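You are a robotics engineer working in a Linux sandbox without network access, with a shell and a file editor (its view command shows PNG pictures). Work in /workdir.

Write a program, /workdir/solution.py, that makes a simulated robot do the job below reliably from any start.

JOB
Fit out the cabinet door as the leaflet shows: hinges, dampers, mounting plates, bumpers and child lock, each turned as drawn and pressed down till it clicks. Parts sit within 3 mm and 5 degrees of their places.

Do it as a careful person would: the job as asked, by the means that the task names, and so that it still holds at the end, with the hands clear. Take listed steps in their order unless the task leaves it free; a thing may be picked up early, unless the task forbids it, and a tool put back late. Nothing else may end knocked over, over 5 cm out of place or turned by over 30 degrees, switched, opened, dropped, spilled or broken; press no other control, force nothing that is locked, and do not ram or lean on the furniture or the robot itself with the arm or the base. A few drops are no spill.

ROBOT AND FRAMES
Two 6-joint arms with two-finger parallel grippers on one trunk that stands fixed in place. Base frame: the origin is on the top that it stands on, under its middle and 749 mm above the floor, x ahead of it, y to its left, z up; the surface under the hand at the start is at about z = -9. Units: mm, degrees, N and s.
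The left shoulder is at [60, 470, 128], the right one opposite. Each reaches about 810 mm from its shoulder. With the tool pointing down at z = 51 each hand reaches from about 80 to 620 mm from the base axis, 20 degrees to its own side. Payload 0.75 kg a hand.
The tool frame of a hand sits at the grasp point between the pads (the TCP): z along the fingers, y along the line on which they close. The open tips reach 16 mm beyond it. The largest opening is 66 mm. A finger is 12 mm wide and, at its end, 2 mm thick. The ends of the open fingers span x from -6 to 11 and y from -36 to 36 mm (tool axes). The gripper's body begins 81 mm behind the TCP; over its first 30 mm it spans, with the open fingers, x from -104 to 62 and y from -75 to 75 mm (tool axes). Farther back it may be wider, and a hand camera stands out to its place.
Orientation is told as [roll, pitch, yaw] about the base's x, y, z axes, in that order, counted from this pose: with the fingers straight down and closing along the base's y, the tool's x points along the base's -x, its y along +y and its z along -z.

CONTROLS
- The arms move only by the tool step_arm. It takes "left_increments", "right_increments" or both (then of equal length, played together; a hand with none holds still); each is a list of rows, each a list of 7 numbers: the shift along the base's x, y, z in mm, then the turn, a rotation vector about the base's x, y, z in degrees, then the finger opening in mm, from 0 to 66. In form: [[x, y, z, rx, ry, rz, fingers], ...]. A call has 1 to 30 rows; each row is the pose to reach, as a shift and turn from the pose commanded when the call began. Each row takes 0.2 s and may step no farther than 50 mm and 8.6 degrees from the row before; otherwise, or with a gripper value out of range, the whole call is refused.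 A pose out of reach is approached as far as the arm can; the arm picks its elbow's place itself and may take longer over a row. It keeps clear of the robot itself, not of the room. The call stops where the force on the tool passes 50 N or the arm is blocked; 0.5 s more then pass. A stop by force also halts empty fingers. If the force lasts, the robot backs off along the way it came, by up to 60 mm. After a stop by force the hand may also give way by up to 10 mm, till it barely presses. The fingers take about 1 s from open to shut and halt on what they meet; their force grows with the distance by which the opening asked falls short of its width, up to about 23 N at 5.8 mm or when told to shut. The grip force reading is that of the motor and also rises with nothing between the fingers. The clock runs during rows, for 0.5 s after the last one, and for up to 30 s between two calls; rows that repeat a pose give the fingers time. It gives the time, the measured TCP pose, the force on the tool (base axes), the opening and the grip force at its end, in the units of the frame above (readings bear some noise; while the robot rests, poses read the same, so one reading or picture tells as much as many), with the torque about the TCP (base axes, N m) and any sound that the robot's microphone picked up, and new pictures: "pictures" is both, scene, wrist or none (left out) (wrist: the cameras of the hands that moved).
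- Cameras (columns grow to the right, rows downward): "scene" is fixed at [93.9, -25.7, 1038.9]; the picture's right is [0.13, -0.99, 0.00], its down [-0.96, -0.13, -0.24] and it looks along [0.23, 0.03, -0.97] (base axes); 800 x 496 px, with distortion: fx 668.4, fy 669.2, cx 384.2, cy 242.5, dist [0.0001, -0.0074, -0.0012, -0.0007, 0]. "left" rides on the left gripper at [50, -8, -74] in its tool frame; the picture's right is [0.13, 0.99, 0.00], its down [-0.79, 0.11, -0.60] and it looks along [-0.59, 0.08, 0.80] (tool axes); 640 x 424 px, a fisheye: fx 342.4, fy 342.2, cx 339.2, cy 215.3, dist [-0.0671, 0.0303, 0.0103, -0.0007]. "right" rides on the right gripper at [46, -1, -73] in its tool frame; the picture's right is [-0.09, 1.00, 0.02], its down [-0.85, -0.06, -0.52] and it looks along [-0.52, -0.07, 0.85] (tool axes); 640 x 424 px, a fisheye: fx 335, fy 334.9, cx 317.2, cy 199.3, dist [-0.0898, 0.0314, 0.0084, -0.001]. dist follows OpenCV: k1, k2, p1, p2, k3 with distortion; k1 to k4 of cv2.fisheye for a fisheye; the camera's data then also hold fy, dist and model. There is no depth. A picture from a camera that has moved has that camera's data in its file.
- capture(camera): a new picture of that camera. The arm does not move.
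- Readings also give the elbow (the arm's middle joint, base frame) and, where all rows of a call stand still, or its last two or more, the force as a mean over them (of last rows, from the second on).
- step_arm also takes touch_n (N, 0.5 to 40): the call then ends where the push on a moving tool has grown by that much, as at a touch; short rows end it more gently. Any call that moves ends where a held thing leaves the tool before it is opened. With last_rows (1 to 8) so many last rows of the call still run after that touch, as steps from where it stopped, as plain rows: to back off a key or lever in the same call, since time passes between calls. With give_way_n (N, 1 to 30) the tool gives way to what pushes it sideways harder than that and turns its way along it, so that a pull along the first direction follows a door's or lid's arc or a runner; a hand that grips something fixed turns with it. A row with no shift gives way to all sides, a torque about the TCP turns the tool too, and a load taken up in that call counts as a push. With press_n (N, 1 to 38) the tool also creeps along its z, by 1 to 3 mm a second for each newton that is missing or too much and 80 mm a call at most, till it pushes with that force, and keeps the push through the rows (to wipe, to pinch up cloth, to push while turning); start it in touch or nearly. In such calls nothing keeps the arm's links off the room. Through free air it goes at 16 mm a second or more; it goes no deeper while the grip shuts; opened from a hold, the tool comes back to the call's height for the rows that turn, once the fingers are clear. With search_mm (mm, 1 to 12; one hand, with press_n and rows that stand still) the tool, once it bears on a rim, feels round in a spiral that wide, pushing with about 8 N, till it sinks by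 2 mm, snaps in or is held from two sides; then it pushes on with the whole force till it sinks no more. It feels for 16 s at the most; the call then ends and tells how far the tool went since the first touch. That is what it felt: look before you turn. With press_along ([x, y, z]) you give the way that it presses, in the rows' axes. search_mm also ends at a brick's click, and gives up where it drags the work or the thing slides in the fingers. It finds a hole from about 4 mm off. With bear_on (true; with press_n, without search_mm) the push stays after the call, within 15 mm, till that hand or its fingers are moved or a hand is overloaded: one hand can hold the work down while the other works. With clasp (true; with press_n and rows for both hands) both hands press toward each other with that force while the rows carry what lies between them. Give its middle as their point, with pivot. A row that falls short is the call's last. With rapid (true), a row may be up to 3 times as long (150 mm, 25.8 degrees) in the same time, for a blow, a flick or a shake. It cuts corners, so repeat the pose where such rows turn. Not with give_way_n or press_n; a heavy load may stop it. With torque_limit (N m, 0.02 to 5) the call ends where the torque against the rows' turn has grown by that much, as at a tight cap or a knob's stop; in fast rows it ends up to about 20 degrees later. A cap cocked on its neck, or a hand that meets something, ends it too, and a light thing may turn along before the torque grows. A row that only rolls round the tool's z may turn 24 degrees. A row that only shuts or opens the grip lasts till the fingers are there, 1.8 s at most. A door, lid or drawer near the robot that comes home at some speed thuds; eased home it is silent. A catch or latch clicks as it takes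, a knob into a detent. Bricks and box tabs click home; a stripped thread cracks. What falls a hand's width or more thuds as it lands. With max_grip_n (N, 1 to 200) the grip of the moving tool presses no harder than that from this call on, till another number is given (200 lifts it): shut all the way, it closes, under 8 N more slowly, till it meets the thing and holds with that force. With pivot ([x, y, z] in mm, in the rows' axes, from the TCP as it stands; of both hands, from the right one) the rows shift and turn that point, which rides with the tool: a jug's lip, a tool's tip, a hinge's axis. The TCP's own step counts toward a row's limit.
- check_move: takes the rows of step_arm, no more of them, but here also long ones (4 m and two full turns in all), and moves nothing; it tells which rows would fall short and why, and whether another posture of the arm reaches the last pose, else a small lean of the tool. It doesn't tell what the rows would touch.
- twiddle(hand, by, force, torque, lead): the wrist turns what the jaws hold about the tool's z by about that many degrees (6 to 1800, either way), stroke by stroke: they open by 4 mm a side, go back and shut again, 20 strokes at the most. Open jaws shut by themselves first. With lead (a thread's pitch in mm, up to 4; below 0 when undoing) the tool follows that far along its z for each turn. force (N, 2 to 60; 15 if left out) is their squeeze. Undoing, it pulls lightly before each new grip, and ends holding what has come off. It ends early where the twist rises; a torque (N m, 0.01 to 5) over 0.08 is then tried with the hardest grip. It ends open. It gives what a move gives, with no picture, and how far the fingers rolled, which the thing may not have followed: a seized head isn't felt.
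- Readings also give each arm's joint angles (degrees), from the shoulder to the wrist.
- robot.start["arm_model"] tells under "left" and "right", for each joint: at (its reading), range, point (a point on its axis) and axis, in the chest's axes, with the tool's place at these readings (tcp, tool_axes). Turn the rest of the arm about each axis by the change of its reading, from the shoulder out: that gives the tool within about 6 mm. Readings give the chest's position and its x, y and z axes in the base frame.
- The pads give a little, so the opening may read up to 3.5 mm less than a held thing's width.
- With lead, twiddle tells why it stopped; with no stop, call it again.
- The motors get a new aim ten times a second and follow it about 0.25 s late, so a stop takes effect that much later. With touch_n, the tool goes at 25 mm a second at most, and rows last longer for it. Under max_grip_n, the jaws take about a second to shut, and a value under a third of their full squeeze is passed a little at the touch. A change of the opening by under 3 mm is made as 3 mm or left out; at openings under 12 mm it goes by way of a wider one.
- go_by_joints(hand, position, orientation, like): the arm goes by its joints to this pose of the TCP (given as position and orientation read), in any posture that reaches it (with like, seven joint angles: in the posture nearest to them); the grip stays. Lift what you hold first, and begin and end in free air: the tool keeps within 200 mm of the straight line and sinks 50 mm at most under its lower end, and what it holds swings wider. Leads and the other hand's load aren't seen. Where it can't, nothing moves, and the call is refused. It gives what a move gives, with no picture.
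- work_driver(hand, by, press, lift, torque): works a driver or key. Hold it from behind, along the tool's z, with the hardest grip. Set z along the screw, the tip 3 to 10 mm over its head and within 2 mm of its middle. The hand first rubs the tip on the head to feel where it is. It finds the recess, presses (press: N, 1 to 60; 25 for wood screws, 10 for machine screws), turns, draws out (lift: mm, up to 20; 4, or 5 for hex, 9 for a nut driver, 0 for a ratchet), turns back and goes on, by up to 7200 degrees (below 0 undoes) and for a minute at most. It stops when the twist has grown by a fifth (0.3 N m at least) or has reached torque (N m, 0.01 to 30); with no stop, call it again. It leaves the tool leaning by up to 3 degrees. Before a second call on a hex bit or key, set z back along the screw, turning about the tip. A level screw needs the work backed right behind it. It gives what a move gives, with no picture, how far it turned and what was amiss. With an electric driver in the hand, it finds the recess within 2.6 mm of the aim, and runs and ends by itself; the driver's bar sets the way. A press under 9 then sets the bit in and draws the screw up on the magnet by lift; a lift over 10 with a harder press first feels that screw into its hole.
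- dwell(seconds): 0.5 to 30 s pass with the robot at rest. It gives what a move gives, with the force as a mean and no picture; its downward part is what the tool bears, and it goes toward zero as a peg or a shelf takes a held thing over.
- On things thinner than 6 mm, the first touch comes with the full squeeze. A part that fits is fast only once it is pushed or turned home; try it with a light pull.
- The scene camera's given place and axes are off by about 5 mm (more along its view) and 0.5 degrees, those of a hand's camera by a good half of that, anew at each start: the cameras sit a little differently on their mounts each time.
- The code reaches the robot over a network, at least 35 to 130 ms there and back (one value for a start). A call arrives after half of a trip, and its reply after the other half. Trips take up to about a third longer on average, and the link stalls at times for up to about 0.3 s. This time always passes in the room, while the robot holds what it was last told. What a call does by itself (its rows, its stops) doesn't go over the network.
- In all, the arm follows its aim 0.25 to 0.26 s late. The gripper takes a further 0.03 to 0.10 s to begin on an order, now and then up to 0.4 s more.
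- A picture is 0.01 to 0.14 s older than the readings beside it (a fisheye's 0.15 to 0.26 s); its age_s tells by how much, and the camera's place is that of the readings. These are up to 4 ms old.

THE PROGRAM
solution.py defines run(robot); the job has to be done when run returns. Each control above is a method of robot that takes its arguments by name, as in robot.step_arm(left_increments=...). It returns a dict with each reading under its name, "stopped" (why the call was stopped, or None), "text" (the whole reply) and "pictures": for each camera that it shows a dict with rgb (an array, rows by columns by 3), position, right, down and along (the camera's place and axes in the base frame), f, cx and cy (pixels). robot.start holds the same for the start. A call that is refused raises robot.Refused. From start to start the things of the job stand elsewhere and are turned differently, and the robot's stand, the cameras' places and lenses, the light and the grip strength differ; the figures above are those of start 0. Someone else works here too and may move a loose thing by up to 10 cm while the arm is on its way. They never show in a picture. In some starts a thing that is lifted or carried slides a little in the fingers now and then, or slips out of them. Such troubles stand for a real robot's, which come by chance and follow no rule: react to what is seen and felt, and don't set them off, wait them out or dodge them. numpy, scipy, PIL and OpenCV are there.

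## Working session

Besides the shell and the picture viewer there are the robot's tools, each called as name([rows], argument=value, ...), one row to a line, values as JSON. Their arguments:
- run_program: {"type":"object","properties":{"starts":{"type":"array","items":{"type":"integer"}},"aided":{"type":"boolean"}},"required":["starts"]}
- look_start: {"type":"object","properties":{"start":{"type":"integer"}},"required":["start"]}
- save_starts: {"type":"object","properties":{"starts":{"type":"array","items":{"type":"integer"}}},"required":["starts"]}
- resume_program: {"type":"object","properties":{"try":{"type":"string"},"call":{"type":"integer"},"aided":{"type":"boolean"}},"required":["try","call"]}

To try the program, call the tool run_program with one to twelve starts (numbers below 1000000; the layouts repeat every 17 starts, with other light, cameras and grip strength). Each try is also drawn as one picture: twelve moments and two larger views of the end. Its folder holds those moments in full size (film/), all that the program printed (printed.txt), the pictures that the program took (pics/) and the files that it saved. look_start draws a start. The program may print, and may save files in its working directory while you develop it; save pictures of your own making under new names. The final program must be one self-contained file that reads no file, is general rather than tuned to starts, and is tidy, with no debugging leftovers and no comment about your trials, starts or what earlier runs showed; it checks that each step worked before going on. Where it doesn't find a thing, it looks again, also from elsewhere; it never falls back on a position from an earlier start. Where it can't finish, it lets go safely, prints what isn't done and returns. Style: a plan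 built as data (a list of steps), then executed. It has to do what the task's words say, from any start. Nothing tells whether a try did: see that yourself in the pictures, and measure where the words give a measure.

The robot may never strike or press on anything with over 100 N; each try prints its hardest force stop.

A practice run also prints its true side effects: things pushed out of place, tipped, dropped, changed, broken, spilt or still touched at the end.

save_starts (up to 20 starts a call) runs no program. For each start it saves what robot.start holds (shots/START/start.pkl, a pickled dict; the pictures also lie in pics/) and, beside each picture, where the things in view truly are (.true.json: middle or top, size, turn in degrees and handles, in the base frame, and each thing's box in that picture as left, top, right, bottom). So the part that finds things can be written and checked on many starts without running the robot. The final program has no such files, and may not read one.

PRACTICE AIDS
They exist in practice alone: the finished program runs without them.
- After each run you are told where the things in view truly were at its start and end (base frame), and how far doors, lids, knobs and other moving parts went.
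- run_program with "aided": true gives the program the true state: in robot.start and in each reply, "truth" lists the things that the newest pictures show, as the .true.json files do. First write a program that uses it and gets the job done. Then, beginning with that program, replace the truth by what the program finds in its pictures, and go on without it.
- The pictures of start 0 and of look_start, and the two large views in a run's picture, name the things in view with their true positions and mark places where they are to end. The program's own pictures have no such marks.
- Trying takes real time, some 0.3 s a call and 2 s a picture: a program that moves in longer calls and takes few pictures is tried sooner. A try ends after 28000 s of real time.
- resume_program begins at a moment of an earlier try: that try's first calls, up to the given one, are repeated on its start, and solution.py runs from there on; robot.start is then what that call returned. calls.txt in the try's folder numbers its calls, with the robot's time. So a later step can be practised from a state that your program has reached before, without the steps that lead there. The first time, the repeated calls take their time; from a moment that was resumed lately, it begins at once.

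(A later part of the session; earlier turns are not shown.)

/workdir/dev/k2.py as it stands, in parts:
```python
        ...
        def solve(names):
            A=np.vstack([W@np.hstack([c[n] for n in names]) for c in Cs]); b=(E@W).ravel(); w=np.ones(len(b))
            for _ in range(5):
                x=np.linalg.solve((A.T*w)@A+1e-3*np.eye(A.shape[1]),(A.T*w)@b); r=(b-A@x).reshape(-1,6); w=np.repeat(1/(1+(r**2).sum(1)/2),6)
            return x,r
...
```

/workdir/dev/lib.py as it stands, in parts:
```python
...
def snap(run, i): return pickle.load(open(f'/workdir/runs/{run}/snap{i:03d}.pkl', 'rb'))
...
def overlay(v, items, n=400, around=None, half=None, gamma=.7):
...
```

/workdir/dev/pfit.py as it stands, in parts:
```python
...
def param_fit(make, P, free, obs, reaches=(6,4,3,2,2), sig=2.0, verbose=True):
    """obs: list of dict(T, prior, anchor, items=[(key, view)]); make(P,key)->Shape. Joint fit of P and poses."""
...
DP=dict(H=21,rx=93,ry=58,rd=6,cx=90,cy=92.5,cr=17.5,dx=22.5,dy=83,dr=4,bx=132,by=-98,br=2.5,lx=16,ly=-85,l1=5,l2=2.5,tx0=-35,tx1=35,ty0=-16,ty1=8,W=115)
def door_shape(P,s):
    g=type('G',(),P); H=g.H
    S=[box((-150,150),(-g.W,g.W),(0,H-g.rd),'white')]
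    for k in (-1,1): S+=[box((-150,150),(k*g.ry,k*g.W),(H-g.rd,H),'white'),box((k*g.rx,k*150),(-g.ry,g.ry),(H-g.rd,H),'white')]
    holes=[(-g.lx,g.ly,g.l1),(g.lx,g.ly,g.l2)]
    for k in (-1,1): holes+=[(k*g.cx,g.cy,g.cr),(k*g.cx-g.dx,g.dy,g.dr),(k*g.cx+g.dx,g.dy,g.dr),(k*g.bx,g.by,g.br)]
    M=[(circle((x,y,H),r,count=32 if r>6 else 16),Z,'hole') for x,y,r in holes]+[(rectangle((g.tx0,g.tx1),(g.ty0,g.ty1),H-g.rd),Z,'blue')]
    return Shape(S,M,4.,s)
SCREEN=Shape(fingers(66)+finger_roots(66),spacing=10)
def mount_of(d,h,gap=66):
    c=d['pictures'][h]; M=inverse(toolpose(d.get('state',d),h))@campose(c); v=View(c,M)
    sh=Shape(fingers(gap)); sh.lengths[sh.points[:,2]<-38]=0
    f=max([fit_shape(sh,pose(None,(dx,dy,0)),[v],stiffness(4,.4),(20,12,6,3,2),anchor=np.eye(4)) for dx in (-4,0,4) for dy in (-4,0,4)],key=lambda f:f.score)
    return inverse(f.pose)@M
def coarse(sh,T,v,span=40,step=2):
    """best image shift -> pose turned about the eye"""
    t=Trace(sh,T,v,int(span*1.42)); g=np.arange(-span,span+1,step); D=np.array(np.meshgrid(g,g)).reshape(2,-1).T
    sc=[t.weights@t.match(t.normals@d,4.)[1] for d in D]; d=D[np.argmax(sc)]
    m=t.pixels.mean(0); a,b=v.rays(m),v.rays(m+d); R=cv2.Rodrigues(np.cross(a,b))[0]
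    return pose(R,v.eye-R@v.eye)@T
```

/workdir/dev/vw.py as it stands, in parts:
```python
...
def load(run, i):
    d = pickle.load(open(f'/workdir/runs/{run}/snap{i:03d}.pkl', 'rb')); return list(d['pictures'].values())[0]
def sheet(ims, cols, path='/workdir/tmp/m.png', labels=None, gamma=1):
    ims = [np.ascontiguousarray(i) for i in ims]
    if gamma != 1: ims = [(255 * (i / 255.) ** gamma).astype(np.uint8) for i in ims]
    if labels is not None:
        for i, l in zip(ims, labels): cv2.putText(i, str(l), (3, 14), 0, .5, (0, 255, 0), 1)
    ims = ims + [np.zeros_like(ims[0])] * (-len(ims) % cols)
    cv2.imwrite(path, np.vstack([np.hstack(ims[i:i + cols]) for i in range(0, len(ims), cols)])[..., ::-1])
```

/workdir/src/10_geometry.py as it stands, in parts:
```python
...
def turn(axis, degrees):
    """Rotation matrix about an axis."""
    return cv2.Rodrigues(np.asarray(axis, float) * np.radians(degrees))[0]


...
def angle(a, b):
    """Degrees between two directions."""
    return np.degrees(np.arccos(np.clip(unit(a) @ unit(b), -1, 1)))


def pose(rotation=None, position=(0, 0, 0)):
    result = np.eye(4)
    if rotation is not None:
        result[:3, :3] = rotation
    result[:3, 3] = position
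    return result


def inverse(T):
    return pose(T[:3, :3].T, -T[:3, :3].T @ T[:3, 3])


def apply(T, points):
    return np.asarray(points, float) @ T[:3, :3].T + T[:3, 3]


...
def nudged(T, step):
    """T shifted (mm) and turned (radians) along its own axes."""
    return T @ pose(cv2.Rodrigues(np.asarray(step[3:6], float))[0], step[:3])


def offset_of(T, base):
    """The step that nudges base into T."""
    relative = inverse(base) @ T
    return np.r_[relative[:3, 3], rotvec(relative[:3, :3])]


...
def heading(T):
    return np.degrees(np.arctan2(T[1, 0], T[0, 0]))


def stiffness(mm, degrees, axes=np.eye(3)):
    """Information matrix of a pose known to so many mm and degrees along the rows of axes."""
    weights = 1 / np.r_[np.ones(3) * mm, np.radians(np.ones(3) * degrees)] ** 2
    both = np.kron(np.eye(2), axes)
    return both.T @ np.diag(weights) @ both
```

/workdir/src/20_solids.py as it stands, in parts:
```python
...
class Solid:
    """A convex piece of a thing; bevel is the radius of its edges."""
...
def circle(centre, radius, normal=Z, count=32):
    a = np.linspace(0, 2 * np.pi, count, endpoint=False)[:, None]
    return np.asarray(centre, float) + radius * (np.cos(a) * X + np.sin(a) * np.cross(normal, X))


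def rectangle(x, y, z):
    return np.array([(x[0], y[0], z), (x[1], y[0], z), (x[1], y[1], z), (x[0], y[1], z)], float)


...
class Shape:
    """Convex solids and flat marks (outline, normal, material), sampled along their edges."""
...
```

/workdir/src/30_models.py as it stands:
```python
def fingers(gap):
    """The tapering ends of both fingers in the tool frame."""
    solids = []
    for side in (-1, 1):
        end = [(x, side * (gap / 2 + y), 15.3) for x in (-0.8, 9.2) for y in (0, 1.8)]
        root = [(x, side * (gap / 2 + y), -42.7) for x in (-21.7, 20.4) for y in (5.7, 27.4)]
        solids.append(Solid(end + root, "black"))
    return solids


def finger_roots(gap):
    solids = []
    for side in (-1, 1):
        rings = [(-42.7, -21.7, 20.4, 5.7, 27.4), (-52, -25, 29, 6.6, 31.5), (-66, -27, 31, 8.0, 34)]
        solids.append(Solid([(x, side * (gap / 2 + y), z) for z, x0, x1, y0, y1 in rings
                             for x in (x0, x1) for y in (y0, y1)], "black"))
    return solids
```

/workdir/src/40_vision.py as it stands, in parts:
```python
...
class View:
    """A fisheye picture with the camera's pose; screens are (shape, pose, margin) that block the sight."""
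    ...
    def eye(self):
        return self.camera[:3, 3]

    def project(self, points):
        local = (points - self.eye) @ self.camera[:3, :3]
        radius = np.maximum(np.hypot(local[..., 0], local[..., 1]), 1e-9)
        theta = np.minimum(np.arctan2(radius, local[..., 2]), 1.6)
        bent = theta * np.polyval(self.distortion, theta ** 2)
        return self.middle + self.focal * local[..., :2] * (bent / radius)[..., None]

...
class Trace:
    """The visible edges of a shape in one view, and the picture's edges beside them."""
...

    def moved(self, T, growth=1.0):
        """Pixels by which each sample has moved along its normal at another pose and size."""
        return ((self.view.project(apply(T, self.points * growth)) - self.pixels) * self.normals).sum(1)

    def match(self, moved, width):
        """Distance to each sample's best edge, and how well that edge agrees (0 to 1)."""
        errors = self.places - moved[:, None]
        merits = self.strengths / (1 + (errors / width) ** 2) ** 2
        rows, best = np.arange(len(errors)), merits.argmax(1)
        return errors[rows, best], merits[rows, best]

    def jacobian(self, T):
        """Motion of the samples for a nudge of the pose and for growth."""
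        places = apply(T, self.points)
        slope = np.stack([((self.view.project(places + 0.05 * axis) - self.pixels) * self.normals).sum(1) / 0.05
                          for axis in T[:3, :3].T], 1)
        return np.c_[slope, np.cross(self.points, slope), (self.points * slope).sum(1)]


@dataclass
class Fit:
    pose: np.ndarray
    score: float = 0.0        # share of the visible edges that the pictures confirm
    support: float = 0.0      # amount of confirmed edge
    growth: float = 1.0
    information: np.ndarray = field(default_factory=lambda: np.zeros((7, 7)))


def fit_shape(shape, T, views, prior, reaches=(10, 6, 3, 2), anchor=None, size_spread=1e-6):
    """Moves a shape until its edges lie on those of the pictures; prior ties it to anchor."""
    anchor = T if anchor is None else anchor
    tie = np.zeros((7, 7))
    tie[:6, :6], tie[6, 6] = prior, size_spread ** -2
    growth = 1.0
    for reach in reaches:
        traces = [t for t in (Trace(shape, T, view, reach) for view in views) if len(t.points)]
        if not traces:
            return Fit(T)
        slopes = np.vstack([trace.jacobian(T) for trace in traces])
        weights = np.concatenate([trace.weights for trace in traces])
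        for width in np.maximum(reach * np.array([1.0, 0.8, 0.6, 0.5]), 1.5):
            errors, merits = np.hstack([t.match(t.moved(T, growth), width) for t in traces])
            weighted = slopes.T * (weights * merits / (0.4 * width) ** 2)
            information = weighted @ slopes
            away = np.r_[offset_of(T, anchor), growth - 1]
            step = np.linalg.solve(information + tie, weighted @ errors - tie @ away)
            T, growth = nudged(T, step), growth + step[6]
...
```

```bash
cd /workdir && python3 - <<'EOF'
s=open('src/40_vision.py').read()
s=s.replace('''    def moved(self, T, growth=1.0):
        """Pixels by which each sample has moved along its normal at another pose and size."""
        return ((self.view.project(apply(T, self.points * growth))''','''    def moved(self, T):
        """Pixels by which each sample has moved along its normal at another pose."""
        return ((self.view.project(apply(T, self.points))''')
s=s.replace('nudge of the pose and for growth."""','nudge of the pose."""').replace(', np.cross(self.points, slope), (self.points * slope).sum(1)]',', np.cross(self.points, slope)]')
s=s[:s.index('@dataclass')]+'''@dataclass
class Fit:
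    pose: np.ndarray
    score: float = 0.0        # share of the visible edges that the pictures confirm
    support: float = 0.0      # amount of confirmed edge
    information: np.ndarray = field(default_factory=lambda: np.zeros((6, 6)))


def fit_shape(shape, T, views, prior, reaches=(10, 6, 3, 2), anchor=None):
    """Moves a shape until its edges lie on those of the pictures; prior ties it to anchor."""
    anchor = T if anchor is None else anchor
    for reach in reaches:
        traces = [t for t in (Trace(shape, T, view, reach) for view in views) if len(t.points)]
        if not traces:
            return Fit(T)
        slopes = np.vstack([trace.jacobian(T) for trace in traces])
        weights = np.concatenate([trace.weights for trace in traces])
        for width in np.maximum(reach * np.array([1.0, 0.8, 0.6, 0.5]), 1.5):
            errors, merits = np.hstack([trace.match(trace.moved(T), width) for trace in traces])
            weighted = slopes.T * (weights * merits / (0.4 * width) ** 2)
            information = weighted @ slopes
            T = nudged(T, np.linalg.solve(information + prior, weighted @ errors - prior @ offset_of(T, anchor)))
    support = weights @ np.concatenate([trace.match(trace.moved(T), 2.0)[1] for trace in traces])
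    return Fit(T, support / (weights.sum() + 1), support, information)


'''
open('src/40_vision.py','w').write(s)
s=open('src/30_models.py').read()
s=s.replace('(-0.8, 9.2)','(-0.1, 9.9)').replace('-21.7, 20.4','-21.2, 20.9').replace('15.3','15.0').replace('-42.7','-43')
open('src/30_models.py','w').write(s)
EOF
cat > src/50_kinematics.py <<'EOF'
# ---------------------------------------------------------------- arm model and its calibration

SIDES = {"left": -1.0, "right": 1.0}
TOOL_DOWN = np.diag([-1.0, 1.0, -1.0])


def read_tool(reply, side):
    rotation = Rotation.from_euler("xyz", reply[side + "_orientation"], degrees=True).as_matrix()
    return pose(rotation @ TOOL_DOWN, reply[side + "_position"])


class Linkage:
    """The six joints of one arm (degrees), with the elbow up and the wrist bent downward."""

    UPPER, FORE, HAND, CRANK = 305.9, 300.0, 199.8, 11.3
    LOW = np.array([-100, -45, 27, -125, 14, -168.0])
    HIGH = np.array([120, 66, 160, 125, 119, 168.0])

    def __init__(self, side):
        self.sign = SIDES[side]
        self.shoulder = np.array([60, -470 * self.sign, 128.0])

    def chain(self, q):
        """The tool's pose, and a point and the direction of each joint's axis."""
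        waist = turn(Z, self.sign * q[0])
        elbow = self.shoulder + waist @ turn(Y, q[1] + self.CRANK)[:, 2] * self.UPPER
        forearm = waist @ turn(Y, q[1] + q[2]) @ turn(Z, self.sign * q[3])
        wrist = elbow + forearm[:, 2] * self.FORE
        hand = forearm @ turn(Y, q[4]) @ turn(Z, self.sign * q[5])
        points = [self.shoulder, self.shoulder, elbow, wrist, wrist, wrist]
        axes = [self.sign * Z, waist[:, 1], waist[:, 1], self.sign * forearm[:, 2], forearm[:, 1], self.sign * hand[:, 2]]
        return pose(hand, wrist + hand[:, 2] * self.HAND), np.array(points), np.array(axes)

    def tool(self, q):
        return self.chain(q)[0]

    def jacobian(self, q, point=(0, 0, 0)):
        """Millimetres and degrees that a point of the tool moves for a degree of each joint."""
        T, points, axes = self.chain(q)
        return np.c_[np.radians(np.cross(axes, apply(T, point) - points)), axes].T

    def joints(self, T):
        wrist = T[:3, 3] - T[:3, 2] * self.HAND - self.shoulder
        reach = np.clip(np.linalg.norm(wrist), 50, self.UPPER + self.FORE - 1e-6)
        waist = np.degrees(np.arctan2(wrist[1], wrist[0]))
        bend = np.degrees(np.arccos((reach ** 2 - self.UPPER ** 2 - self.FORE ** 2) / (2 * self.UPPER * self.FORE)))
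        lift = np.degrees(np.arccos((reach ** 2 + self.UPPER ** 2 - self.FORE ** 2) / (2 * self.UPPER * reach)))
        upper = angle(wrist, Z) - lift
        hand = (turn(Z, waist) @ turn(Y, upper + bend)).T @ T[:3, :3]
        roll, pitch, spin = np.degrees([np.arctan2(hand[1, 2], hand[0, 2]), np.arccos(np.clip(hand[2, 2], -1, 1)),
                                        np.arctan2(hand[2, 1], -hand[2, 0])])
        return np.array([self.sign * waist, upper - self.CRANK, bend + self.CRANK,
                         self.sign * roll, pitch, self.sign * spin])

    def margin(self, q):
        """Degrees left to the nearest limit."""
        return min((q - self.LOW).min(), (self.HIGH - q).min())


@dataclass
class Sighting:
    """A slab's pose in a hand camera, measured at one posture and assumed scale."""
    side: str
    joints: np.ndarray
    slab: str
    relative: np.ndarray
    scale: float
    information: np.ndarray
    linear: tuple = None


class Calibration:
    """Least-squares estimate of the arms' errors, the things' scale and the slabs' places on the table."""

    def __init__(self, start):
        self.blocks, self.sightings = {}, []
        self.values, self.expected, self.spreads = np.zeros((3, 0))
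        self.linkages = {side: Linkage(side) for side in SIDES}
        self.mounts = {}
        for side in SIDES:
            picture = start["pictures"][side]
            axes = Rotation.from_matrix(np.array([picture[k] for k in ("right", "down", "along")]).T).as_matrix()
            self.mounts[side] = inverse(read_tool(start, side)) @ pose(axes, picture["position"])
            self.declare(side + " joints", np.zeros(6), [1.5, 1.5, 1.5, 3, 3, 4])
            self.declare(side + " stand", np.zeros(5), [2, 2, 2, 0.006, 0.006])
            self.declare(side + " mount", np.zeros(6), [0.2, 0.2, 0.4, 0.002, 0.002, 0.001])
        self.declare("table", [-5], [15])
        self.declare("scale", [1], [0.06])

    def declare(self, name, expected, spreads):
        self.blocks[name] = np.arange(len(expected)) + len(self.values)
        self.values = np.r_[self.values, expected]
        self.expected = np.r_[self.expected, expected]
        self.spreads = np.r_[self.spreads, spreads]

    def __getitem__(self, name):
        return self.values[self.blocks[name]]

    def stand(self, side):
        shoulder, error = self.linkages[side].shoulder, self[side + " stand"]
        return nudged(pose(None, shoulder), np.r_[error, 0]) @ pose(None, -shoulder)

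    def tool(self, side, joints):
        """The tool's true pose at these joint readings."""
        return self.stand(side) @ self.linkages[side].tool(joints + self[side + " joints"])

    def joints(self, side, T):
        """The joint readings that put the tool truly at T."""
        return self.linkages[side].joints(inverse(self.stand(side)) @ T) - self[side + " joints"]

    def mount(self, side):
        return nudged(np.eye(4), self[side + " mount"]) @ self.mounts[side]

    def slab(self, name):
        x, y, yaw = self[name]
        return pose(turn(Z, yaw), (x, y, self["table"][0]))

    def _error(self, sighting):
        camera = self.tool(sighting.side, sighting.joints) @ self.mount(sighting.side)
        seen = pose(sighting.relative[:3, :3], sighting.relative[:3, 3] * self["scale"][0] / sighting.scale)
        return offset_of(self.slab(sighting.slab), camera @ seen)

    def _linearise(self, sighting):
        names = [sighting.side + end for end in (" joints", " stand", " mount")] + ["table", "scale", sighting.slab]
        index = np.concatenate([self.blocks[name] for name in names])
        error, columns = self._error(sighting), []
        for i in index:
            self.values[i] += 1e-4
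            columns.append((self._error(sighting) - error) / 1e-4)
            self.values[i] -= 1e-4
        slopes = np.array(columns).T
        sighting.linear = index, slopes, error - slopes @ self.values[index]

    def add(self, side, joints, slab, camera, fit, scale):
        lever = apply(inverse(fit.pose), camera[:3, 3])
        carry = np.block([[np.eye(3), np.cross(np.eye(3), lever)], [np.zeros((3, 3)), np.eye(3)]])
        noise = carry @ np.linalg.inv(stiffness(0.25, 0.08)) @ carry.T
        information = fit.information @ np.linalg.inv(np.eye(6) + noise @ fit.information)
        self.sightings.append(Sighting(side, joints, slab, inverse(camera) @ fit.pose, scale, information))
        early = sum(s.side == side for s in self.sightings) <= 12
        for robust in (False, True, True):
            for sighting in self.sightings[0 if early else -1:]:
                self._linearise(sighting)
            self._solve(robust)

    def _solve(self, robust):
        matrix, vector = np.diag(self.spreads ** -2), self.expected * self.spreads ** -2
        for sighting in self.sightings:
            index, slopes, constant = sighting.linear
            error = slopes @ self.values[index] + constant
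            weighted = slopes.T @ sighting.information / (1 + robust * (error @ sighting.information @ error) / 20)
            matrix[np.ix_(index, index)] += weighted @ slopes
            vector[index] -= weighted @ constant
        self.values = np.linalg.solve(matrix, vector)


EOF
cd dev; cat >> pfit.py <<'EOF'
DP.update(rd=5,ty0=-14,ty1=10,cr=17.3,dr=3.7,br=2.4,l1=4.7,l2=2.6)
BP=dict(H=21,dx=-50,dy=-5,dr=9,bx=-50,by=-75,br=3,hx=42,hy=-5,hw=8.5,hd=7.5,iw=5.5,id=4.5,HH=36,W=90,D=110)
def board_shape(P,s):
    g=type('G',(),P); H=g.H
    S=[box((-g.W,g.W),(-g.D,g.D),(0,H),'wood'),box((g.hx-g.hw,g.hx+g.hw),(g.hy-g.hd,g.hy+g.hd),(H,g.HH),'wood')]
    M=[(circle((g.dx,g.dy,H),g.dr),Z,'hole'),(circle((g.bx,g.by,H),g.br,count=16),Z,'hole'),(rectangle((g.hx-g.iw,g.hx+g.iw),(g.hy-g.id,g.hy+g.id),g.HH),Z,'hole')]
    return Shape(S,M,3.,s)
EOF
cat > c1.py <<'EOF'
from pfit import *
obs=[];dobs=[]
for run,st,n in (('005_start2',2,141),('005_start14',14,155)):
  start=pickle.load(open(f'../shots/{st}/start.pkl','rb')); cal=Calibration(start)
  for h in SIDES: cal.mounts[h]=mount_of(start,h)
  TR={}
  for i in range(3):
    for t in snap(run,i)['truth']: TR[t['name']]=t
  t=TR['bored cabinet door']; s=round((t['size'][0]+t['size'][1])/530,4)
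  slabs={}
  for k,t in TR.items():
    if 'bored' in k or 'board' in k:
        cal.declare(k,t['centre'][:2]+[t['yaw']],[1,1,.5]); slabs[k]=door_shape(DP,s) if 'bored' in k else board_shape(BP,s)
  cal.values[cal.blocks['table']]=cal.expected[cal.blocks['table']]=TR['bored cabinet door']['foot_top_z'][0]; cal.spreads[cal.blocks['table']]=.5; cal.values[cal.blocks['scale']]=s
  data=[]
  for i in [0,1]+list(range(3,n)):
    d=snap(run,i); h=list(d['pictures'])[0]; q=cal.linkages[h].joints(read_tool(d['state'],h)); data.append((i,h,q,d['pictures'][h]))
  for i,h,q,c in data:
    T=cal.tool(h,q); v=View(c,T@cal.mount(h),[(SCREEN,T,1.)])
    for k,sh in slabs.items():
        T0=cal.slab(k)
        if Trace(sh,T0,v,2).weights.sum()<70: continue
        first=sum(x.side==h for x in cal.sightings)<6
        f=fit_shape(sh,coarse(sh,T0,v) if first else T0,[v],stiffness(10,3),(12,8,6,4,3,2),anchor=T0)
        if f.score>.5: cal.add(h,q,k,v.camera,f,s)
  E=np.array([cal._error(x)@x.information@cal._error(x) for x in cal.sightings]); print(run,len(E),np.percentile(E,[25,50,75,90]),s,cal['scale']*100,[(k,cal[k]) for k in slabs],cal['left mount'],cal['right mount'])
  V={i:(c,cal.tool(h,q)@cal.mount(h),cal.tool(h,q)) for i,h,q,c in data}
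  pickle.dump((V,float(cal['scale'][0]),float(cal['table'][0]),{k:cal.slab(k) for k in slabs}),open(f'../tmp/{run}.pkl','wb'))
  vs=[View(c,C,[(SCREEN,T,1.)]) for c,C,T in list(V.values())[::3]]
  for k in slabs: (obs if 'board' in k else dobs).append(dict(T=cal.slab(k),anchor=cal.slab(k),prior=stiffness(5,1),items=[(round(float(cal['scale'][0]),4),v) for v in vs]))
param_fit(board_shape,BP,list(BP),obs); param_fit(door_shape,DP,list(DP),dobs,(4,3,2))
EOF
time python3 c1.py
```

```text
005_start2 206 [ 10.27  41.04 115.77 278.64] 1.017 [101.81] [('bored cabinet door', array([273.25, -39.17,  85.37])), ('second hinge board', array([ 287.76, -300.16,  -91.41])), ('first hinge board', array([ 312.52,  259.69, -101.8 ]))] [-1.15  0.16  0.34  0.   -0.01 -0.  ] [-1.45  0.08  0.7   0.   -0.01 -0.  ]
005_start14 209 [ 10.74  54.21 121.09 205.08] 1.0075 [100.78] [('bored cabinet door', array([291.56,  43.18,  -9.43])), ('first hinge board', array([354.35, 315.28, -21.09])), ('second hinge board', array([ 281.26, -241.39,  -82.69]))] [-1.21  0.21  0.85  0.   -0.01  0.  ] [-1.47  0.06  0.28  0.   -0.01  0.  ]
score 0.623 H=22.05(0.08) dx=-49.84(0.05) dy=-5.04(0.05) dr=8.80(0.03) bx=-49.80(0.10) by=-74.93(0.10) br=3.26(0.07) hx=41.74(0.04) hy=-4.30(0.04) hw=7.79(0.04) hd=8.12(0.05) iw=6.09(0.10) id=4.66(0.05) HH=34.35(0.10) W=89.90(0.01) D=109.81(0.01)
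score 0.641 H=19.00(0.04) rx=93.46(0.05) ry=58.07(0.05) rd=4.48(0.06) cx=90.09(0.06) cy=92.83(0.07) cr=17.15(0.04) dx=22.54(0.10) dy=83.26(0.10) dr=3.51(0.07) bx=132.14(0.16) by=-98.08(0.17) br=2.18(0.12) lx=16.00(0.14) ly=-85.53(0.15) l1=4.63(0.11) l2=2.51(0.22) tx0=-35.21(0.19) tx1=34.73(0.16) ty0=-13.77(0.09) ty1=9.79(0.09) W=115.58(0.03)
real	0m39.536s
user	0m40.548s
sys	0m0.959s
```

```bash
cd /workdir/dev; cat >> pfit.py <<'EOF'
DP.update(H=19); BP.update(H=22,hy=-4.5,hw=8,hd=8)
EOF
cat > f4.py <<'EOF'
from pfit import *
P=dict(g=0,g2=5.72,zt=15,x0=-.1,x1=9.9,t=1.76,x2=-21.2,x3=20.9,w=21.65)
O=pickle.load(open('../tmp/doorobs.pkl','rb')); obs=[]
for run,st in (('006_start4',4),('006_start9',9),('006_start11',11)):
  start=pickle.load(open(f'../shots/{st}/start.pkl','rb')); cal=Calibration(start)
  for h in SIDES: cal.mounts[h]=mount_of(start,h); cal.spreads[cal.blocks[h+' mount']]=[3,3,3,.02,.02,.0001]
  L=[o for o in O if o['run']==run and o['fit'][1]>.7 and o['state'][o['h']+'_joint angles'][3]>25]
  A=L[0]['anchor']; cal.declare('door',[A[0,3],A[1,3],heading(A)],[30,30,5])
  for o in L:
    h=o['h']; cal.add(h,cal.linkages[h].joints(read_tool(o['state'],h)),'door',o['C'],Fit(nudged(o['fit'][0],[0,0,2*o['s'],0,0,0]),1,1,o['fit'][2]),o['s'])
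  E=np.array([cal._error(x)@x.information@cal._error(x) for x in cal.sightings]); print(run,len(E),np.percentile(E,[25,50,75,90]),o['s'],cal['scale']*100,cal['door'],cal['table'],A[:3,3])
  for h,i0 in (('left',63),('right',130)):
    print(cal[h+' joints'],cal[h+' stand']*[1,1,1,100,100],cal[h+' mount']*[1,1,1,100,100,100])
    it=[(g,View(snap(run,i0+j)['pictures'][h],cal.mount(h))) for j,g in enumerate((66,50,35,20))]
    obs.append(dict(T=np.eye(4),prior=stiffness(.1,.05),anchor=np.eye(4),items=it))
P=param_fit(finger_shape,P,list(P),obs,(8,6,4,3,2,2))
for o in obs: s=offset_of(o['T'],np.eye(4)); print(s[:3],np.degrees(s[3:]),o['score'])
EOF
python3 f4.py
```

```text
Traceback (most recent call last):
  File "/workdir/dev/f4.py", line 10, in <module>
    h=o['h']; cal.add(h,cal.linkages[h].joints(read_tool(o['state'],h)),'door',o['C'],Fit(nudged(o['fit'][0],[0,0,2*o['s'],0,0,0]),1,1,o['fit'][2]),o['s'])
              ~~~~~~~^^^^^^^^^^^^^^^^^^^^^^^^^^^^^^^^^^^^^^^^^^^^^^^^^^^^^^^^^^^^^^^^^^^^^^^^^^^^^^^^^^^^^^^^^^^^^^^^^^^^^^^^^^^^^^^^^^^^^^^^^^^^^^^^^^^^^^
  File "/workdir/src/50_kinematics.py", line 138, in add
    information = fit.information @ np.linalg.inv(np.eye(6) + noise @ fit.information)
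                                                              ~~~~~~^~~~~~~~~~~~~~~~~
ValueError: matmul: Input operand 1 has a mismatch in its core dimension 0, with gufunc signature (n?,k),(k,m?)->(n?,m?) (size 7 is different from 6)
```

```bash
cd /workdir/dev; sed -i 's/^P=dict(DP,rd=5.*/P=DP/' f3.py; python3 f3.py > /dev/null; sed -i "s/\[0,0,2\*o\['s'\],0,0,0\]/np.zeros(6)/" f4.py; python3 f4.py
```

```text
006_start4 85 [1.09 1.77 3.25 4.89] 0.9698 [96.91] [313.47  12.4  -88.04] [-4.61] [320.    14.    -6.18]
[ 0.46 -0.02  0.29 -0.15  0.37  1.78] [-0.12  0.38  0.4  -0.09 -0.06] [-1.33  0.2   1.09  0.24 -0.76 -0.  ]
[-0.68  0.38 -0.06  0.79  2.96 -5.3 ] [ 0.15 -0.38 -0.41 -0.12 -0.58] [-1.55  0.34  1.03  0.32 -0.77 -0.  ]
006_start9 120 [1.17 1.74 2.97 4.53] 1.0038 [100.46] [330.67  40.36 -82.81] [-6.09] [334.    38.    -8.54]
[-0.   -0.16 -0.24 -1.2   2.06  0.68] [ 0.04  0.19 -0.    0.16  0.57] [-1.37  0.18  0.85  0.03 -0.69 -0.  ]
[-0.16 -0.27 -0.25  1.63  0.27 -2.04] [-0.02 -0.2   0.02  0.24  0.71] [-1.48  0.22  0.94  0.12 -0.67 -0.  ]
006_start11 118 [1.1  1.81 3.15 4.19] 1.0226 [102.18] [293.09  25.05 -92.53] [-6.14] [292.    25.    -8.74]
[ 0.61  0.31  0.17 -0.82 -1.43 -0.73] [-0.2   1.59  0.62 -0.17 -0.55] [-1.44  0.23  1.03  0.39 -0.71  0.  ]
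[-1.39  0.16 -0.49  3.49  1.37 -2.84] [ 0.19 -1.59 -0.6   0.55  0.12] [-1.5   0.21  0.84 -0.14 -0.76 -0.  ]
score 0.848 g=-0.05(0.03) g2=5.76(0.04) zt=15.84(0.12) x0=-1.57(0.09) x1=8.42(0.07) t=1.74(0.11) x2=-22.38(0.11) x3=19.79(0.06) w=21.71(0.08)
[0.12 0.17 0.09] [ 0.06 -0.02 -0.05] 0.8303198909860726
[-0.07  0.32  0.04] [ 0.06  0.01 -0.05] 0.8453650944384515
[ 0.05  0.18 -0.06] [ 0.02  0.   -0.03] 0.8558660643836628
[-0.06  0.24 -0.01] [ 0.02  0.01 -0.  ] 0.8433826971948603
[0.   0.2  0.02] [ 0.06 -0.01 -0.06] 0.86005460195285
[-0.05  0.23 -0.07] [-0.01  0.01  0.03] 0.8511979555193214
```

```bash
cd /workdir/dev; cat > ../src/30_models.py <<'EOF'
def finger_piece(gap, side, sections):
    """A stretch of one finger in the tool frame; a section is z, two x and two distances from the opening."""
    return Solid([(x, 0.2 + side * (gap / 2 + y), z) for z, x0, x1, y0, y1 in sections
                  for x in (x0, x1) for y in (y0, y1)], "black")


FINGER_SECTIONS = [(15.85, -1.57, 8.42, -0.05, 1.7), (-42, -22.4, 19.8, 5.76, 27.5),
                   (-51, -26, 28, 6.6, 31.5), (-66, -28, 30, 8, 34)]


def fingers(gap):
    return [finger_piece(gap, side, FINGER_SECTIONS[:2]) for side in (-1, 1)]


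def finger_roots(gap):
    return [finger_piece(gap, side, FINGER_SECTIONS[1:]) for side in (-1, 1)]


EOF
python3 c1.py
cat > parts.py <<'EOF'
from pfit import *
HP=dict(cr=17,cd=10,ft=1.5,fr=18.5,wx=22.5,wy=-9.5,wr=8.5,dr=3.4,dd=8,sx=6,sy0=-14,sy1=-4,nx=6.5,ny0=3,ny1=14,az0=9,az1=65,ax=8,ay0=2,ay1=16,rx0=6,rx1=8.5,ry1=23,rz1=67,bz0=17,bz1=22,hr=2.6,h1=36,h2=53,sr=3)
def hinge_shape(P,s):
    g=type('G',(),P); m='steel'
    wing=np.vstack([circle((k*g.wx,g.wy,z),g.wr) for k in (-1,1) for z in (0,g.ft)])
    S=[rod((0,0,0),(0,0,-g.cd),g.cr,m,chamfer=1.2),rod((0,0,0),(0,0,g.ft),g.fr,m),Solid(wing,m),
       box((-g.nx,g.nx),(g.ny0,g.ny1),(g.ft,g.az0),m),box((-g.ax,g.ax),(g.ay0,g.ay1),(g.az0,g.az1),m,.8),box((-g.rx1,g.rx1),(g.ay1,g.ry1),(g.bz0,g.bz1),m,.5)]
    M=[(rectangle((-g.sx,g.sx),(g.sy0,g.sy1),g.ft),Z,'hole')]+[(circle((0,g.ay0,z),g.hr,-Y,16),-Y,'hole') for z in (g.h1,g.h2)]
    for k in (-1,1):
        S+=[rod((k*22.5,-9.5,0),(k*22.5,-9.5,-g.dd),g.dr,m,chamfer=.8),box((k*g.rx0,k*g.rx1),(g.ay1,g.ry1),(g.bz1,g.rz1),m,.5)]
        M+=[(circle((k*22.5,-9.5,g.ft+.5),g.sr,Z,16),Z,'steel')]
    return Shape(S,M,1.5,s)
MP=dict(w=12,d=9,h=19,c=2,px=5.7,py0=-4.7,py1=4.7,pl=8,kr=4,kz=13,ky=12.7,mx=4,my0=0,my1=8)
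def damper_shape(P,s):
    g=type('G',(),P)
    S=[box((-g.w,g.w),(-g.d,g.d),(0,g.h),'grey',chamfer=g.c),box((-g.px,g.px),(g.py0,g.py1),(-g.pl,0),'grey',.6),rod((0,g.d,g.kz),(0,g.ky,g.kz),g.kr,'orange',.5)]
    return Shape(S,[(rectangle((-g.mx,g.mx),(g.my0,g.my1),g.h+.1),Z,'orange')],1.,s)
PP=dict(sx=5,sy=4,h=52,wx=25,wt=2.5,wz0=28,wz1=48,dx=16,dz=38,dr=4,dy=16.5)
def plate_shape(P,s):
    g=type('G',(),P)
    S=[box((-g.sx,g.sx),(-g.sy,g.sy),(0,g.h),'zinc',.7),box((-g.wx,g.wx),(g.sy,g.sy+g.wt),(g.wz0,g.wz1),'zinc',.7)]+[rod((k*g.dx,g.sy+g.wt,g.dz),(k*g.dx,g.dy,g.dz),g.dr,'white',chamfer=.8) for k in (-1,1)]
    return Shape(S,[],1.2,s)
UP=dict(r=7,h=9,pr=2.3,pl=8)
def bumper_shape(P,s):
    g=type('G',(),P)
    return Shape([rod((0,0,0),(0,0,g.h),g.r,'brown',chamfer=.8),rod((0,0,0),(0,0,-g.pl),g.pr,'brown',chamfer=.9)],[],1.,s)
LP=dict(w=23,d=13,h=15,c=2,r1=4.5,r2=2.4,l1=9,l2=9,tx=8,ty0=-2,ty1=2,tz=41,hz=31,hy=-9)
def lock_shape(P,s):
    g=type('G',(),P)
    S=[box((-g.w,g.w),(-g.d,g.d),(0,g.h),'white',chamfer=g.c),rod((-16,0,0),(-16,0,-g.l1),g.r1,'white',chamfer=.9),rod((16,0,0),(16,0,-g.l2),g.r2,'white',chamfer=.9),
       box((-g.tx,g.tx),(g.ty0,g.ty1),(g.h,g.hz),'red'),Solid([(x,y,z) for x in (-g.tx,g.tx) for y,z in ((g.ty1,g.hz),(g.hy,g.hz),(g.ty0,g.tz),(g.ty1,g.tz))],'red')]
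    return Shape(S,[],1.2,s)
MK={'hinge':(hinge_shape,HP),'damper':(damper_shape,MP),'plate':(plate_shape,PP),'bumper':(bumper_shape,UP),'lock':(lock_shape,LP)}
CASES={'hinge':[('005_start2',[378,245,43],-102,0,9,25),('005_start2',[356,-301,43],-91,0,25,38),('005_start14',[447,277,22],-144,84,3,20),('005_start14',[395,-343,10],134,108,20,36)],
'damper':[('005_start2',[255,146,1],90,90,38,55),('005_start14',[400,290,28],0,0,36,53),('005_start14',[216,-120,12],-86,180,53,71)],
'plate':[('005_start2',[315,315,41],-107,0,59,76),('005_start2',[300,-338,41],91,0,76,90),('005_start14',[300,331,49],155,0,71,88),('005_start14',[309,-275,49],92,0,88,105)],
'bumper':[('005_start14',[243,360,6],-170,92,105,122),('005_start14',[158,-274,6],-160,92,122,139)],
'lock':[('005_start2',[211,-338,30],-91,0,124,141),('005_start14',[135,-321,12],-86,90,139,155)]}
def get_obs(kind):
    mk,P=MK[kind]; obs=[]
    for run,c,yaw,tilt,a,b in CASES[kind]:
        V,s,tz,slabs=pickle.load(open(f'../tmp/{run}.pkl','rb')); sh=mk(P,s)
        scr=[(board_shape(BP,s),T,-.3) for k,T in slabs.items() if 'board' in k]
        vs=[View(V[i][0],V[i][1],[(SCREEN,V[i][2],1.)]+scr) for i in range(a,b)]
        Rs=[turn(Z,yaw)@turn(X,k*tilt) for k in ((1,-1) if 0<tilt<180 else (1,))] if kind!='bumper' else [turn(Z,y)@turn(X,tilt) for y in range(0,360,30)]
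        f=max([fit_shape(sh,pose(R,c-R@sh.centre),vs[::2],stiffness(5,15),(10,8,6,4,3)) for R in Rs],key=lambda f:f.score)
        obs.append(dict(T=f.pose,anchor=f.pose,prior=stiffness(5,10),items=[(s,v) for v in vs],tz=tz,s=s))
    return obs
if __name__=='__main__':
    ims=[]
    for kind in sys.argv[1:]:
        mk,P=MK[kind]; obs=get_obs(kind); P=param_fit(mk,P,list(P),obs,(6,5,4,3,3,2,2))
        for o in obs:
            sh=mk(P,o['s']); print(kind,round(o['score'],2),'origin height',(o['T'][2,3]-o['tz'])/o['s'],'low',(apply(o['T'],sh.corners)[:,2].min()-o['tz'])/o['s'],o['T'][2,:3],np.ptp(sh.corners,axis=0)/o['s'])
            n=len(o['items']); ims+=[overlay(o['items'][j][1],[(sh,o['T'])],380) for j in ((2,n//2+1) if kind!='hinge' else (2,5,11))]
    sheet(ims,4)
EOF
time python3 parts.py hinge
```

```text
005_start2 209 [ 3.68  8.09 18.01 65.09] 1.017 [101.58] [('bored cabinet door', array([273.23, -39.  ,  85.41])), ('second hinge board', array([ 287.84, -299.47,  -91.35])), ('first hinge board', array([ 312.53,  258.85, -101.79]))] [ 0.07  0.   -0.23  0.    0.   -0.  ] [-0.12 -0.06 -0.43  0.    0.   -0.  ]
005_start14 209 [ 2.35  4.53 16.87 55.59] 1.0075 [100.68] [('bored cabinet door', array([291.6 ,  43.11,  -9.51])), ('first hinge board', array([354.21, 313.98, -21.11])), ('second hinge board', array([ 281.48, -240.  ,  -82.7 ]))] [ 0.1  -0.06  0.03  0.   -0.   -0.  ] [-0.02 -0.06 -0.41  0.    0.    0.  ]
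score 0.640 H=22.38(0.07) dx=-49.97(0.05) dy=-5.05(0.05) dr=8.82(0.03) bx=-49.96(0.10) by=-75.08(0.10) br=3.24(0.07) hx=41.80(0.04) hy=-4.14(0.04) hw=7.72(0.04) hd=8.36(0.04) iw=5.34(0.10) id=4.72(0.05) HH=34.38(0.09) W=90.04(0.01) D=109.98(0.01)
score 0.721 H=18.67(0.04) rx=93.22(0.05) ry=57.86(0.04) rd=4.94(0.05) cx=90.04(0.05) cy=92.49(0.06) cr=17.07(0.04) dx=22.50(0.09) dy=82.97(0.09) dr=3.52(0.06) bx=132.00(0.14) by=-98.06(0.14) br=2.30(0.10) lx=15.97(0.11) ly=-85.10(0.11) l1=4.66(0.09) l2=2.66(0.15) tx0=-34.69(0.17) tx1=34.80(0.15) ty0=-13.68(0.09) ty1=9.69(0.09) W=115.15(0.03)
score 0.529 cr=17.32(0.05) cd=12.92(0.05) ft=-0.02(0.04) fr=18.27(0.04) wx=21.83(0.07) wy=-9.35(0.06) wr=9.63(0.04) dr=3.76(0.05) dd=12.21(0.08) sx=6.39(0.05) sy0=-14.35(0.08) sy1=-3.51(0.08) nx=6.84(0.06) ny0=3.46(0.18) ny1=13.51(0.14) az0=8.68(0.05) az1=62.64(0.06) ax=8.74(0.02) ay0=2.92(0.06) ay1=16.38(0.06) rx0=6.19(0.02) rx1=8.84(0.02) ry1=22.42(0.06) rz1=63.94(0.07) bz0=15.08(0.05) bz1=19.62(0.06) hr=3.41(0.09) h1=32.93(0.22) h2=51.37(0.17) sr=3.90(0.04)
hinge 0.5 origin height 24.148735264820807 low 11.15339080508705 [-0. -0.  1.] [62.92 41.4  76.87]
hinge 0.51 origin height 24.074535300347293 low 11.056310012668678 [ 0.01 -0.    1.  ] [62.92 41.4  76.87]
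hinge 0.54 origin height 17.34207292488851 low -1.6438761902344092 [-0.   1.   0.1] [62.92 41.4  76.87]
hinge 0.56 origin height 16.14304479473518 low -2.050498215906263 [-0.01  0.95 -0.31] [62.92 41.4  76.87]
real	0m22.336s
user	0m24.748s
sys	0m0.262s
```

View /workdir/tmp/m.png

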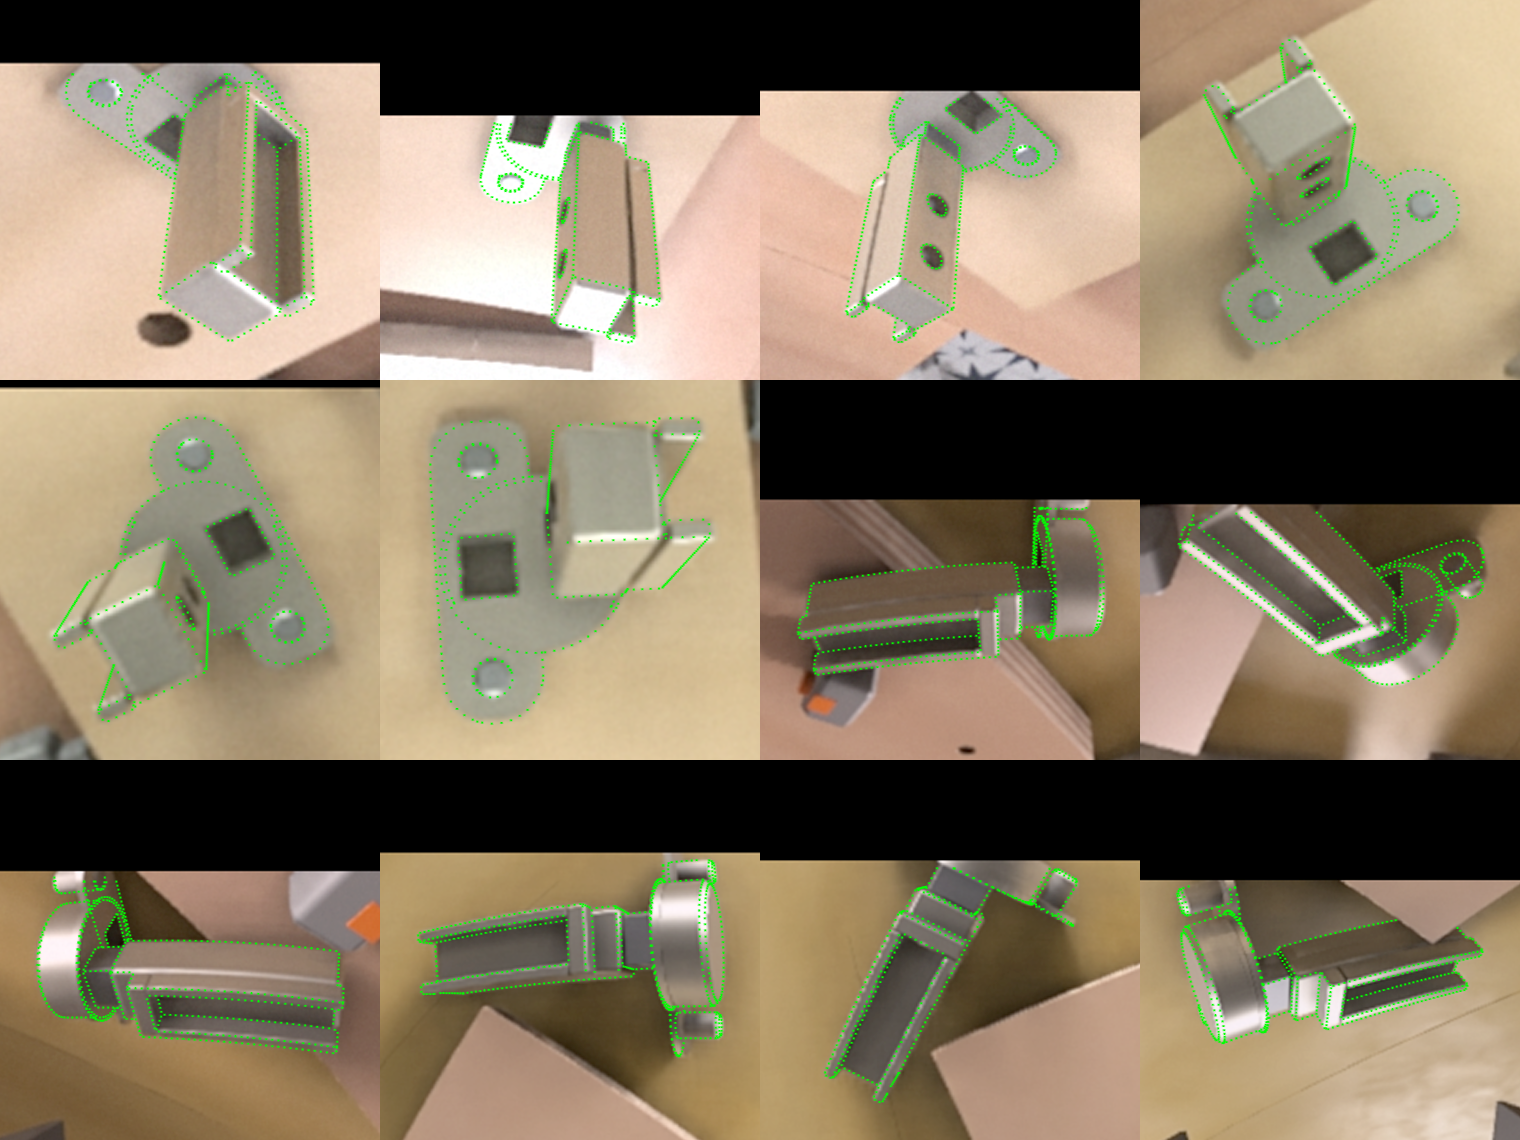

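```bash
cd /workdir/dev; python3 - <<'EOF'
s=open('parts.py').read()
s=s.replace(s[s.index('HP=dict'):s.index('def hinge_shape')],"HP=dict(cr=17.3,cd=11,ft=2,fr=18.2,wx=31,wy0=-18.5,wy1=-.5,wr=7,dr=3.7,dd=10,sx=6.4,sy0=-14.3,sy1=-3.5,nx=6.8,ny0=3.5,ny1=13.5,az0=10.7,az1=64.6,ax=8.7,ay0=2.9,ay1=16.4,rx0=6.2,rx1=8.8,ry1=22.4,rz1=66,bz0=17,bz1=21.6,hr=3.4,h1=35,h2=53.4,sr=3.5)\n")
s=s.replace("circle((k*g.wx,g.wy,z),g.wr) for k in (-1,1)","circle((k*(g.wx-g.wr),y,z),g.wr,count=16) for y in (g.wy0+g.wr,g.wy1-g.wr) for k in (-1,1)")
s=s.replace("param_fit(mk,P,list(P),","param_fit(mk,P,[k for k in P if k not in('ft',)],")
open('parts.py','w').write(s)
EOF
python3 parts.py hinge; python3 parts.py damper plate; cp ../tmp/m.png ../tmp/m2.png;  python3 parts.py bumper lock
```

```text
score 0.538 cr=17.14(0.04) cd=10.91(0.04) fr=18.28(0.04) wx=30.97(0.06) wy0=-18.91(0.06) wy1=0.13(0.07) wr=6.98(0.21) dr=3.71(0.05) dd=10.23(0.07) sx=6.40(0.05) sy0=-14.33(0.07) sy1=-3.48(0.08) nx=6.83(0.05) ny0=3.18(0.09) ny1=13.24(0.12) az0=10.80(0.05) az1=64.59(0.06) ax=8.83(0.02) ay0=3.06(0.06) ay1=16.61(0.06) rx0=6.07(0.02) rx1=8.99(0.02) ry1=22.25(0.06) rz1=65.99(0.07) bz0=17.06(0.05) bz1=21.70(0.06) hr=3.23(0.10) h1=34.67(0.23) h2=53.10(0.19) sr=3.88(0.04)
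hinge 0.52 origin height 22.10380518541083 low 11.090689933802807 [-0.   -0.01  1.  ] [61.94 41.16 76.9 ]
hinge 0.55 origin height 22.0750853195667 low 11.019613147770537 [-0.   -0.01  1.  ] [61.94 41.16 76.9 ]
hinge 0.53 origin height 17.191688410903183 low -1.769491761148168 [-0.01  1.    0.1 ] [61.94 41.16 76.9 ]
hinge 0.55 origin height 16.864117258823253 low -1.7859169256688676 [-0.    0.95 -0.31] [61.94 41.16 76.9 ]
score 0.540 w=11.87(0.03) d=8.94(0.02) h=19.24(0.06) c=2.54(0.04) px=6.01(0.03) py0=-2.88(0.08) py1=6.92(0.08) pl=7.41(0.06) kr=3.88(0.04) kz=13.44(0.07) ky=12.52(0.06) mx=4.12(0.05) my0=0.85(0.08) my1=8.16(0.08)
damper 0.52 origin height 6.923669459608389 low -2.150825452314799 [0.02 1.   0.  ] [23.75 21.45 26.65]
damper 0.55 origin height 21.92707636833424 low 14.46152319899506 [-0.01  0.01  1.  ] [23.75 21.45 26.65]
damper 0.55 origin height 17.495421990060333 low -1.9243490821402285 [-0.01 -0.01 -1.  ] [23.75 21.45 26.65]
score 0.464 sx=5.24(0.03) sy=3.74(0.02) h=54.73(0.93) wx=24.71(0.04) wt=2.68(0.02) wz0=27.36(0.93) wz1=46.98(0.93) dx=16.01(0.02) dz=37.36(0.93) dr=4.04(0.02) dy=16.74(0.03)
plate 0.43 origin height 17.015248735266947 low 16.99506632332667 [-0. -0.  1.] [49.43 20.47 54.73]
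plate 0.49 origin height 16.931111016754528 low 16.834896829154015 [ 0.   -0.02  1.  ] [49.43 20.47 54.73]
plate 0.44 origin height 16.993176780030325 low 16.978714894312727 [-0. -0.  1.] [49.43 20.47 54.73]
plate 0.49 origin height 16.920853879846035 low 16.911434051928026 [-0. -0.  1.] [49.43 20.47 54.73]
score 0.533 r=6.84(0.04) h=8.99(0.07) pr=2.47(0.06) pl=7.90(0.10)
bumper 0.53 origin height 5.01039070242911 low -2.1170356652030553 [ 0.15  0.99 -0.04] [13.67 13.67 16.89]
bumper 0.54 origin height 4.816869987669073 low -2.3961364201486086 [ 0.02  1.   -0.05] [13.67 13.67 16.89]
score 0.610 w=23.08(0.03) d=12.98(0.02) h=15.98(0.05) c=2.70(0.04) r1=4.76(0.06) r2=2.82(0.08) l1=10.04(0.10) l2=10.03(0.16) tx=7.76(0.02) ty0=-2.12(0.08) ty1=1.77(0.06) tz=39.96(0.06) hz=30.06(0.11) hy=-10.73(0.06)
lock 0.67 origin height 22.11107194437323 low 12.028881922911351 [ 0. -0.  1.] [46.15 25.96 50.  ]
lock 0.55 origin height 10.785975968628811 low -2.2858643537031345 [ 0.  1. -0.] [46.15 25.96 50.  ]
```

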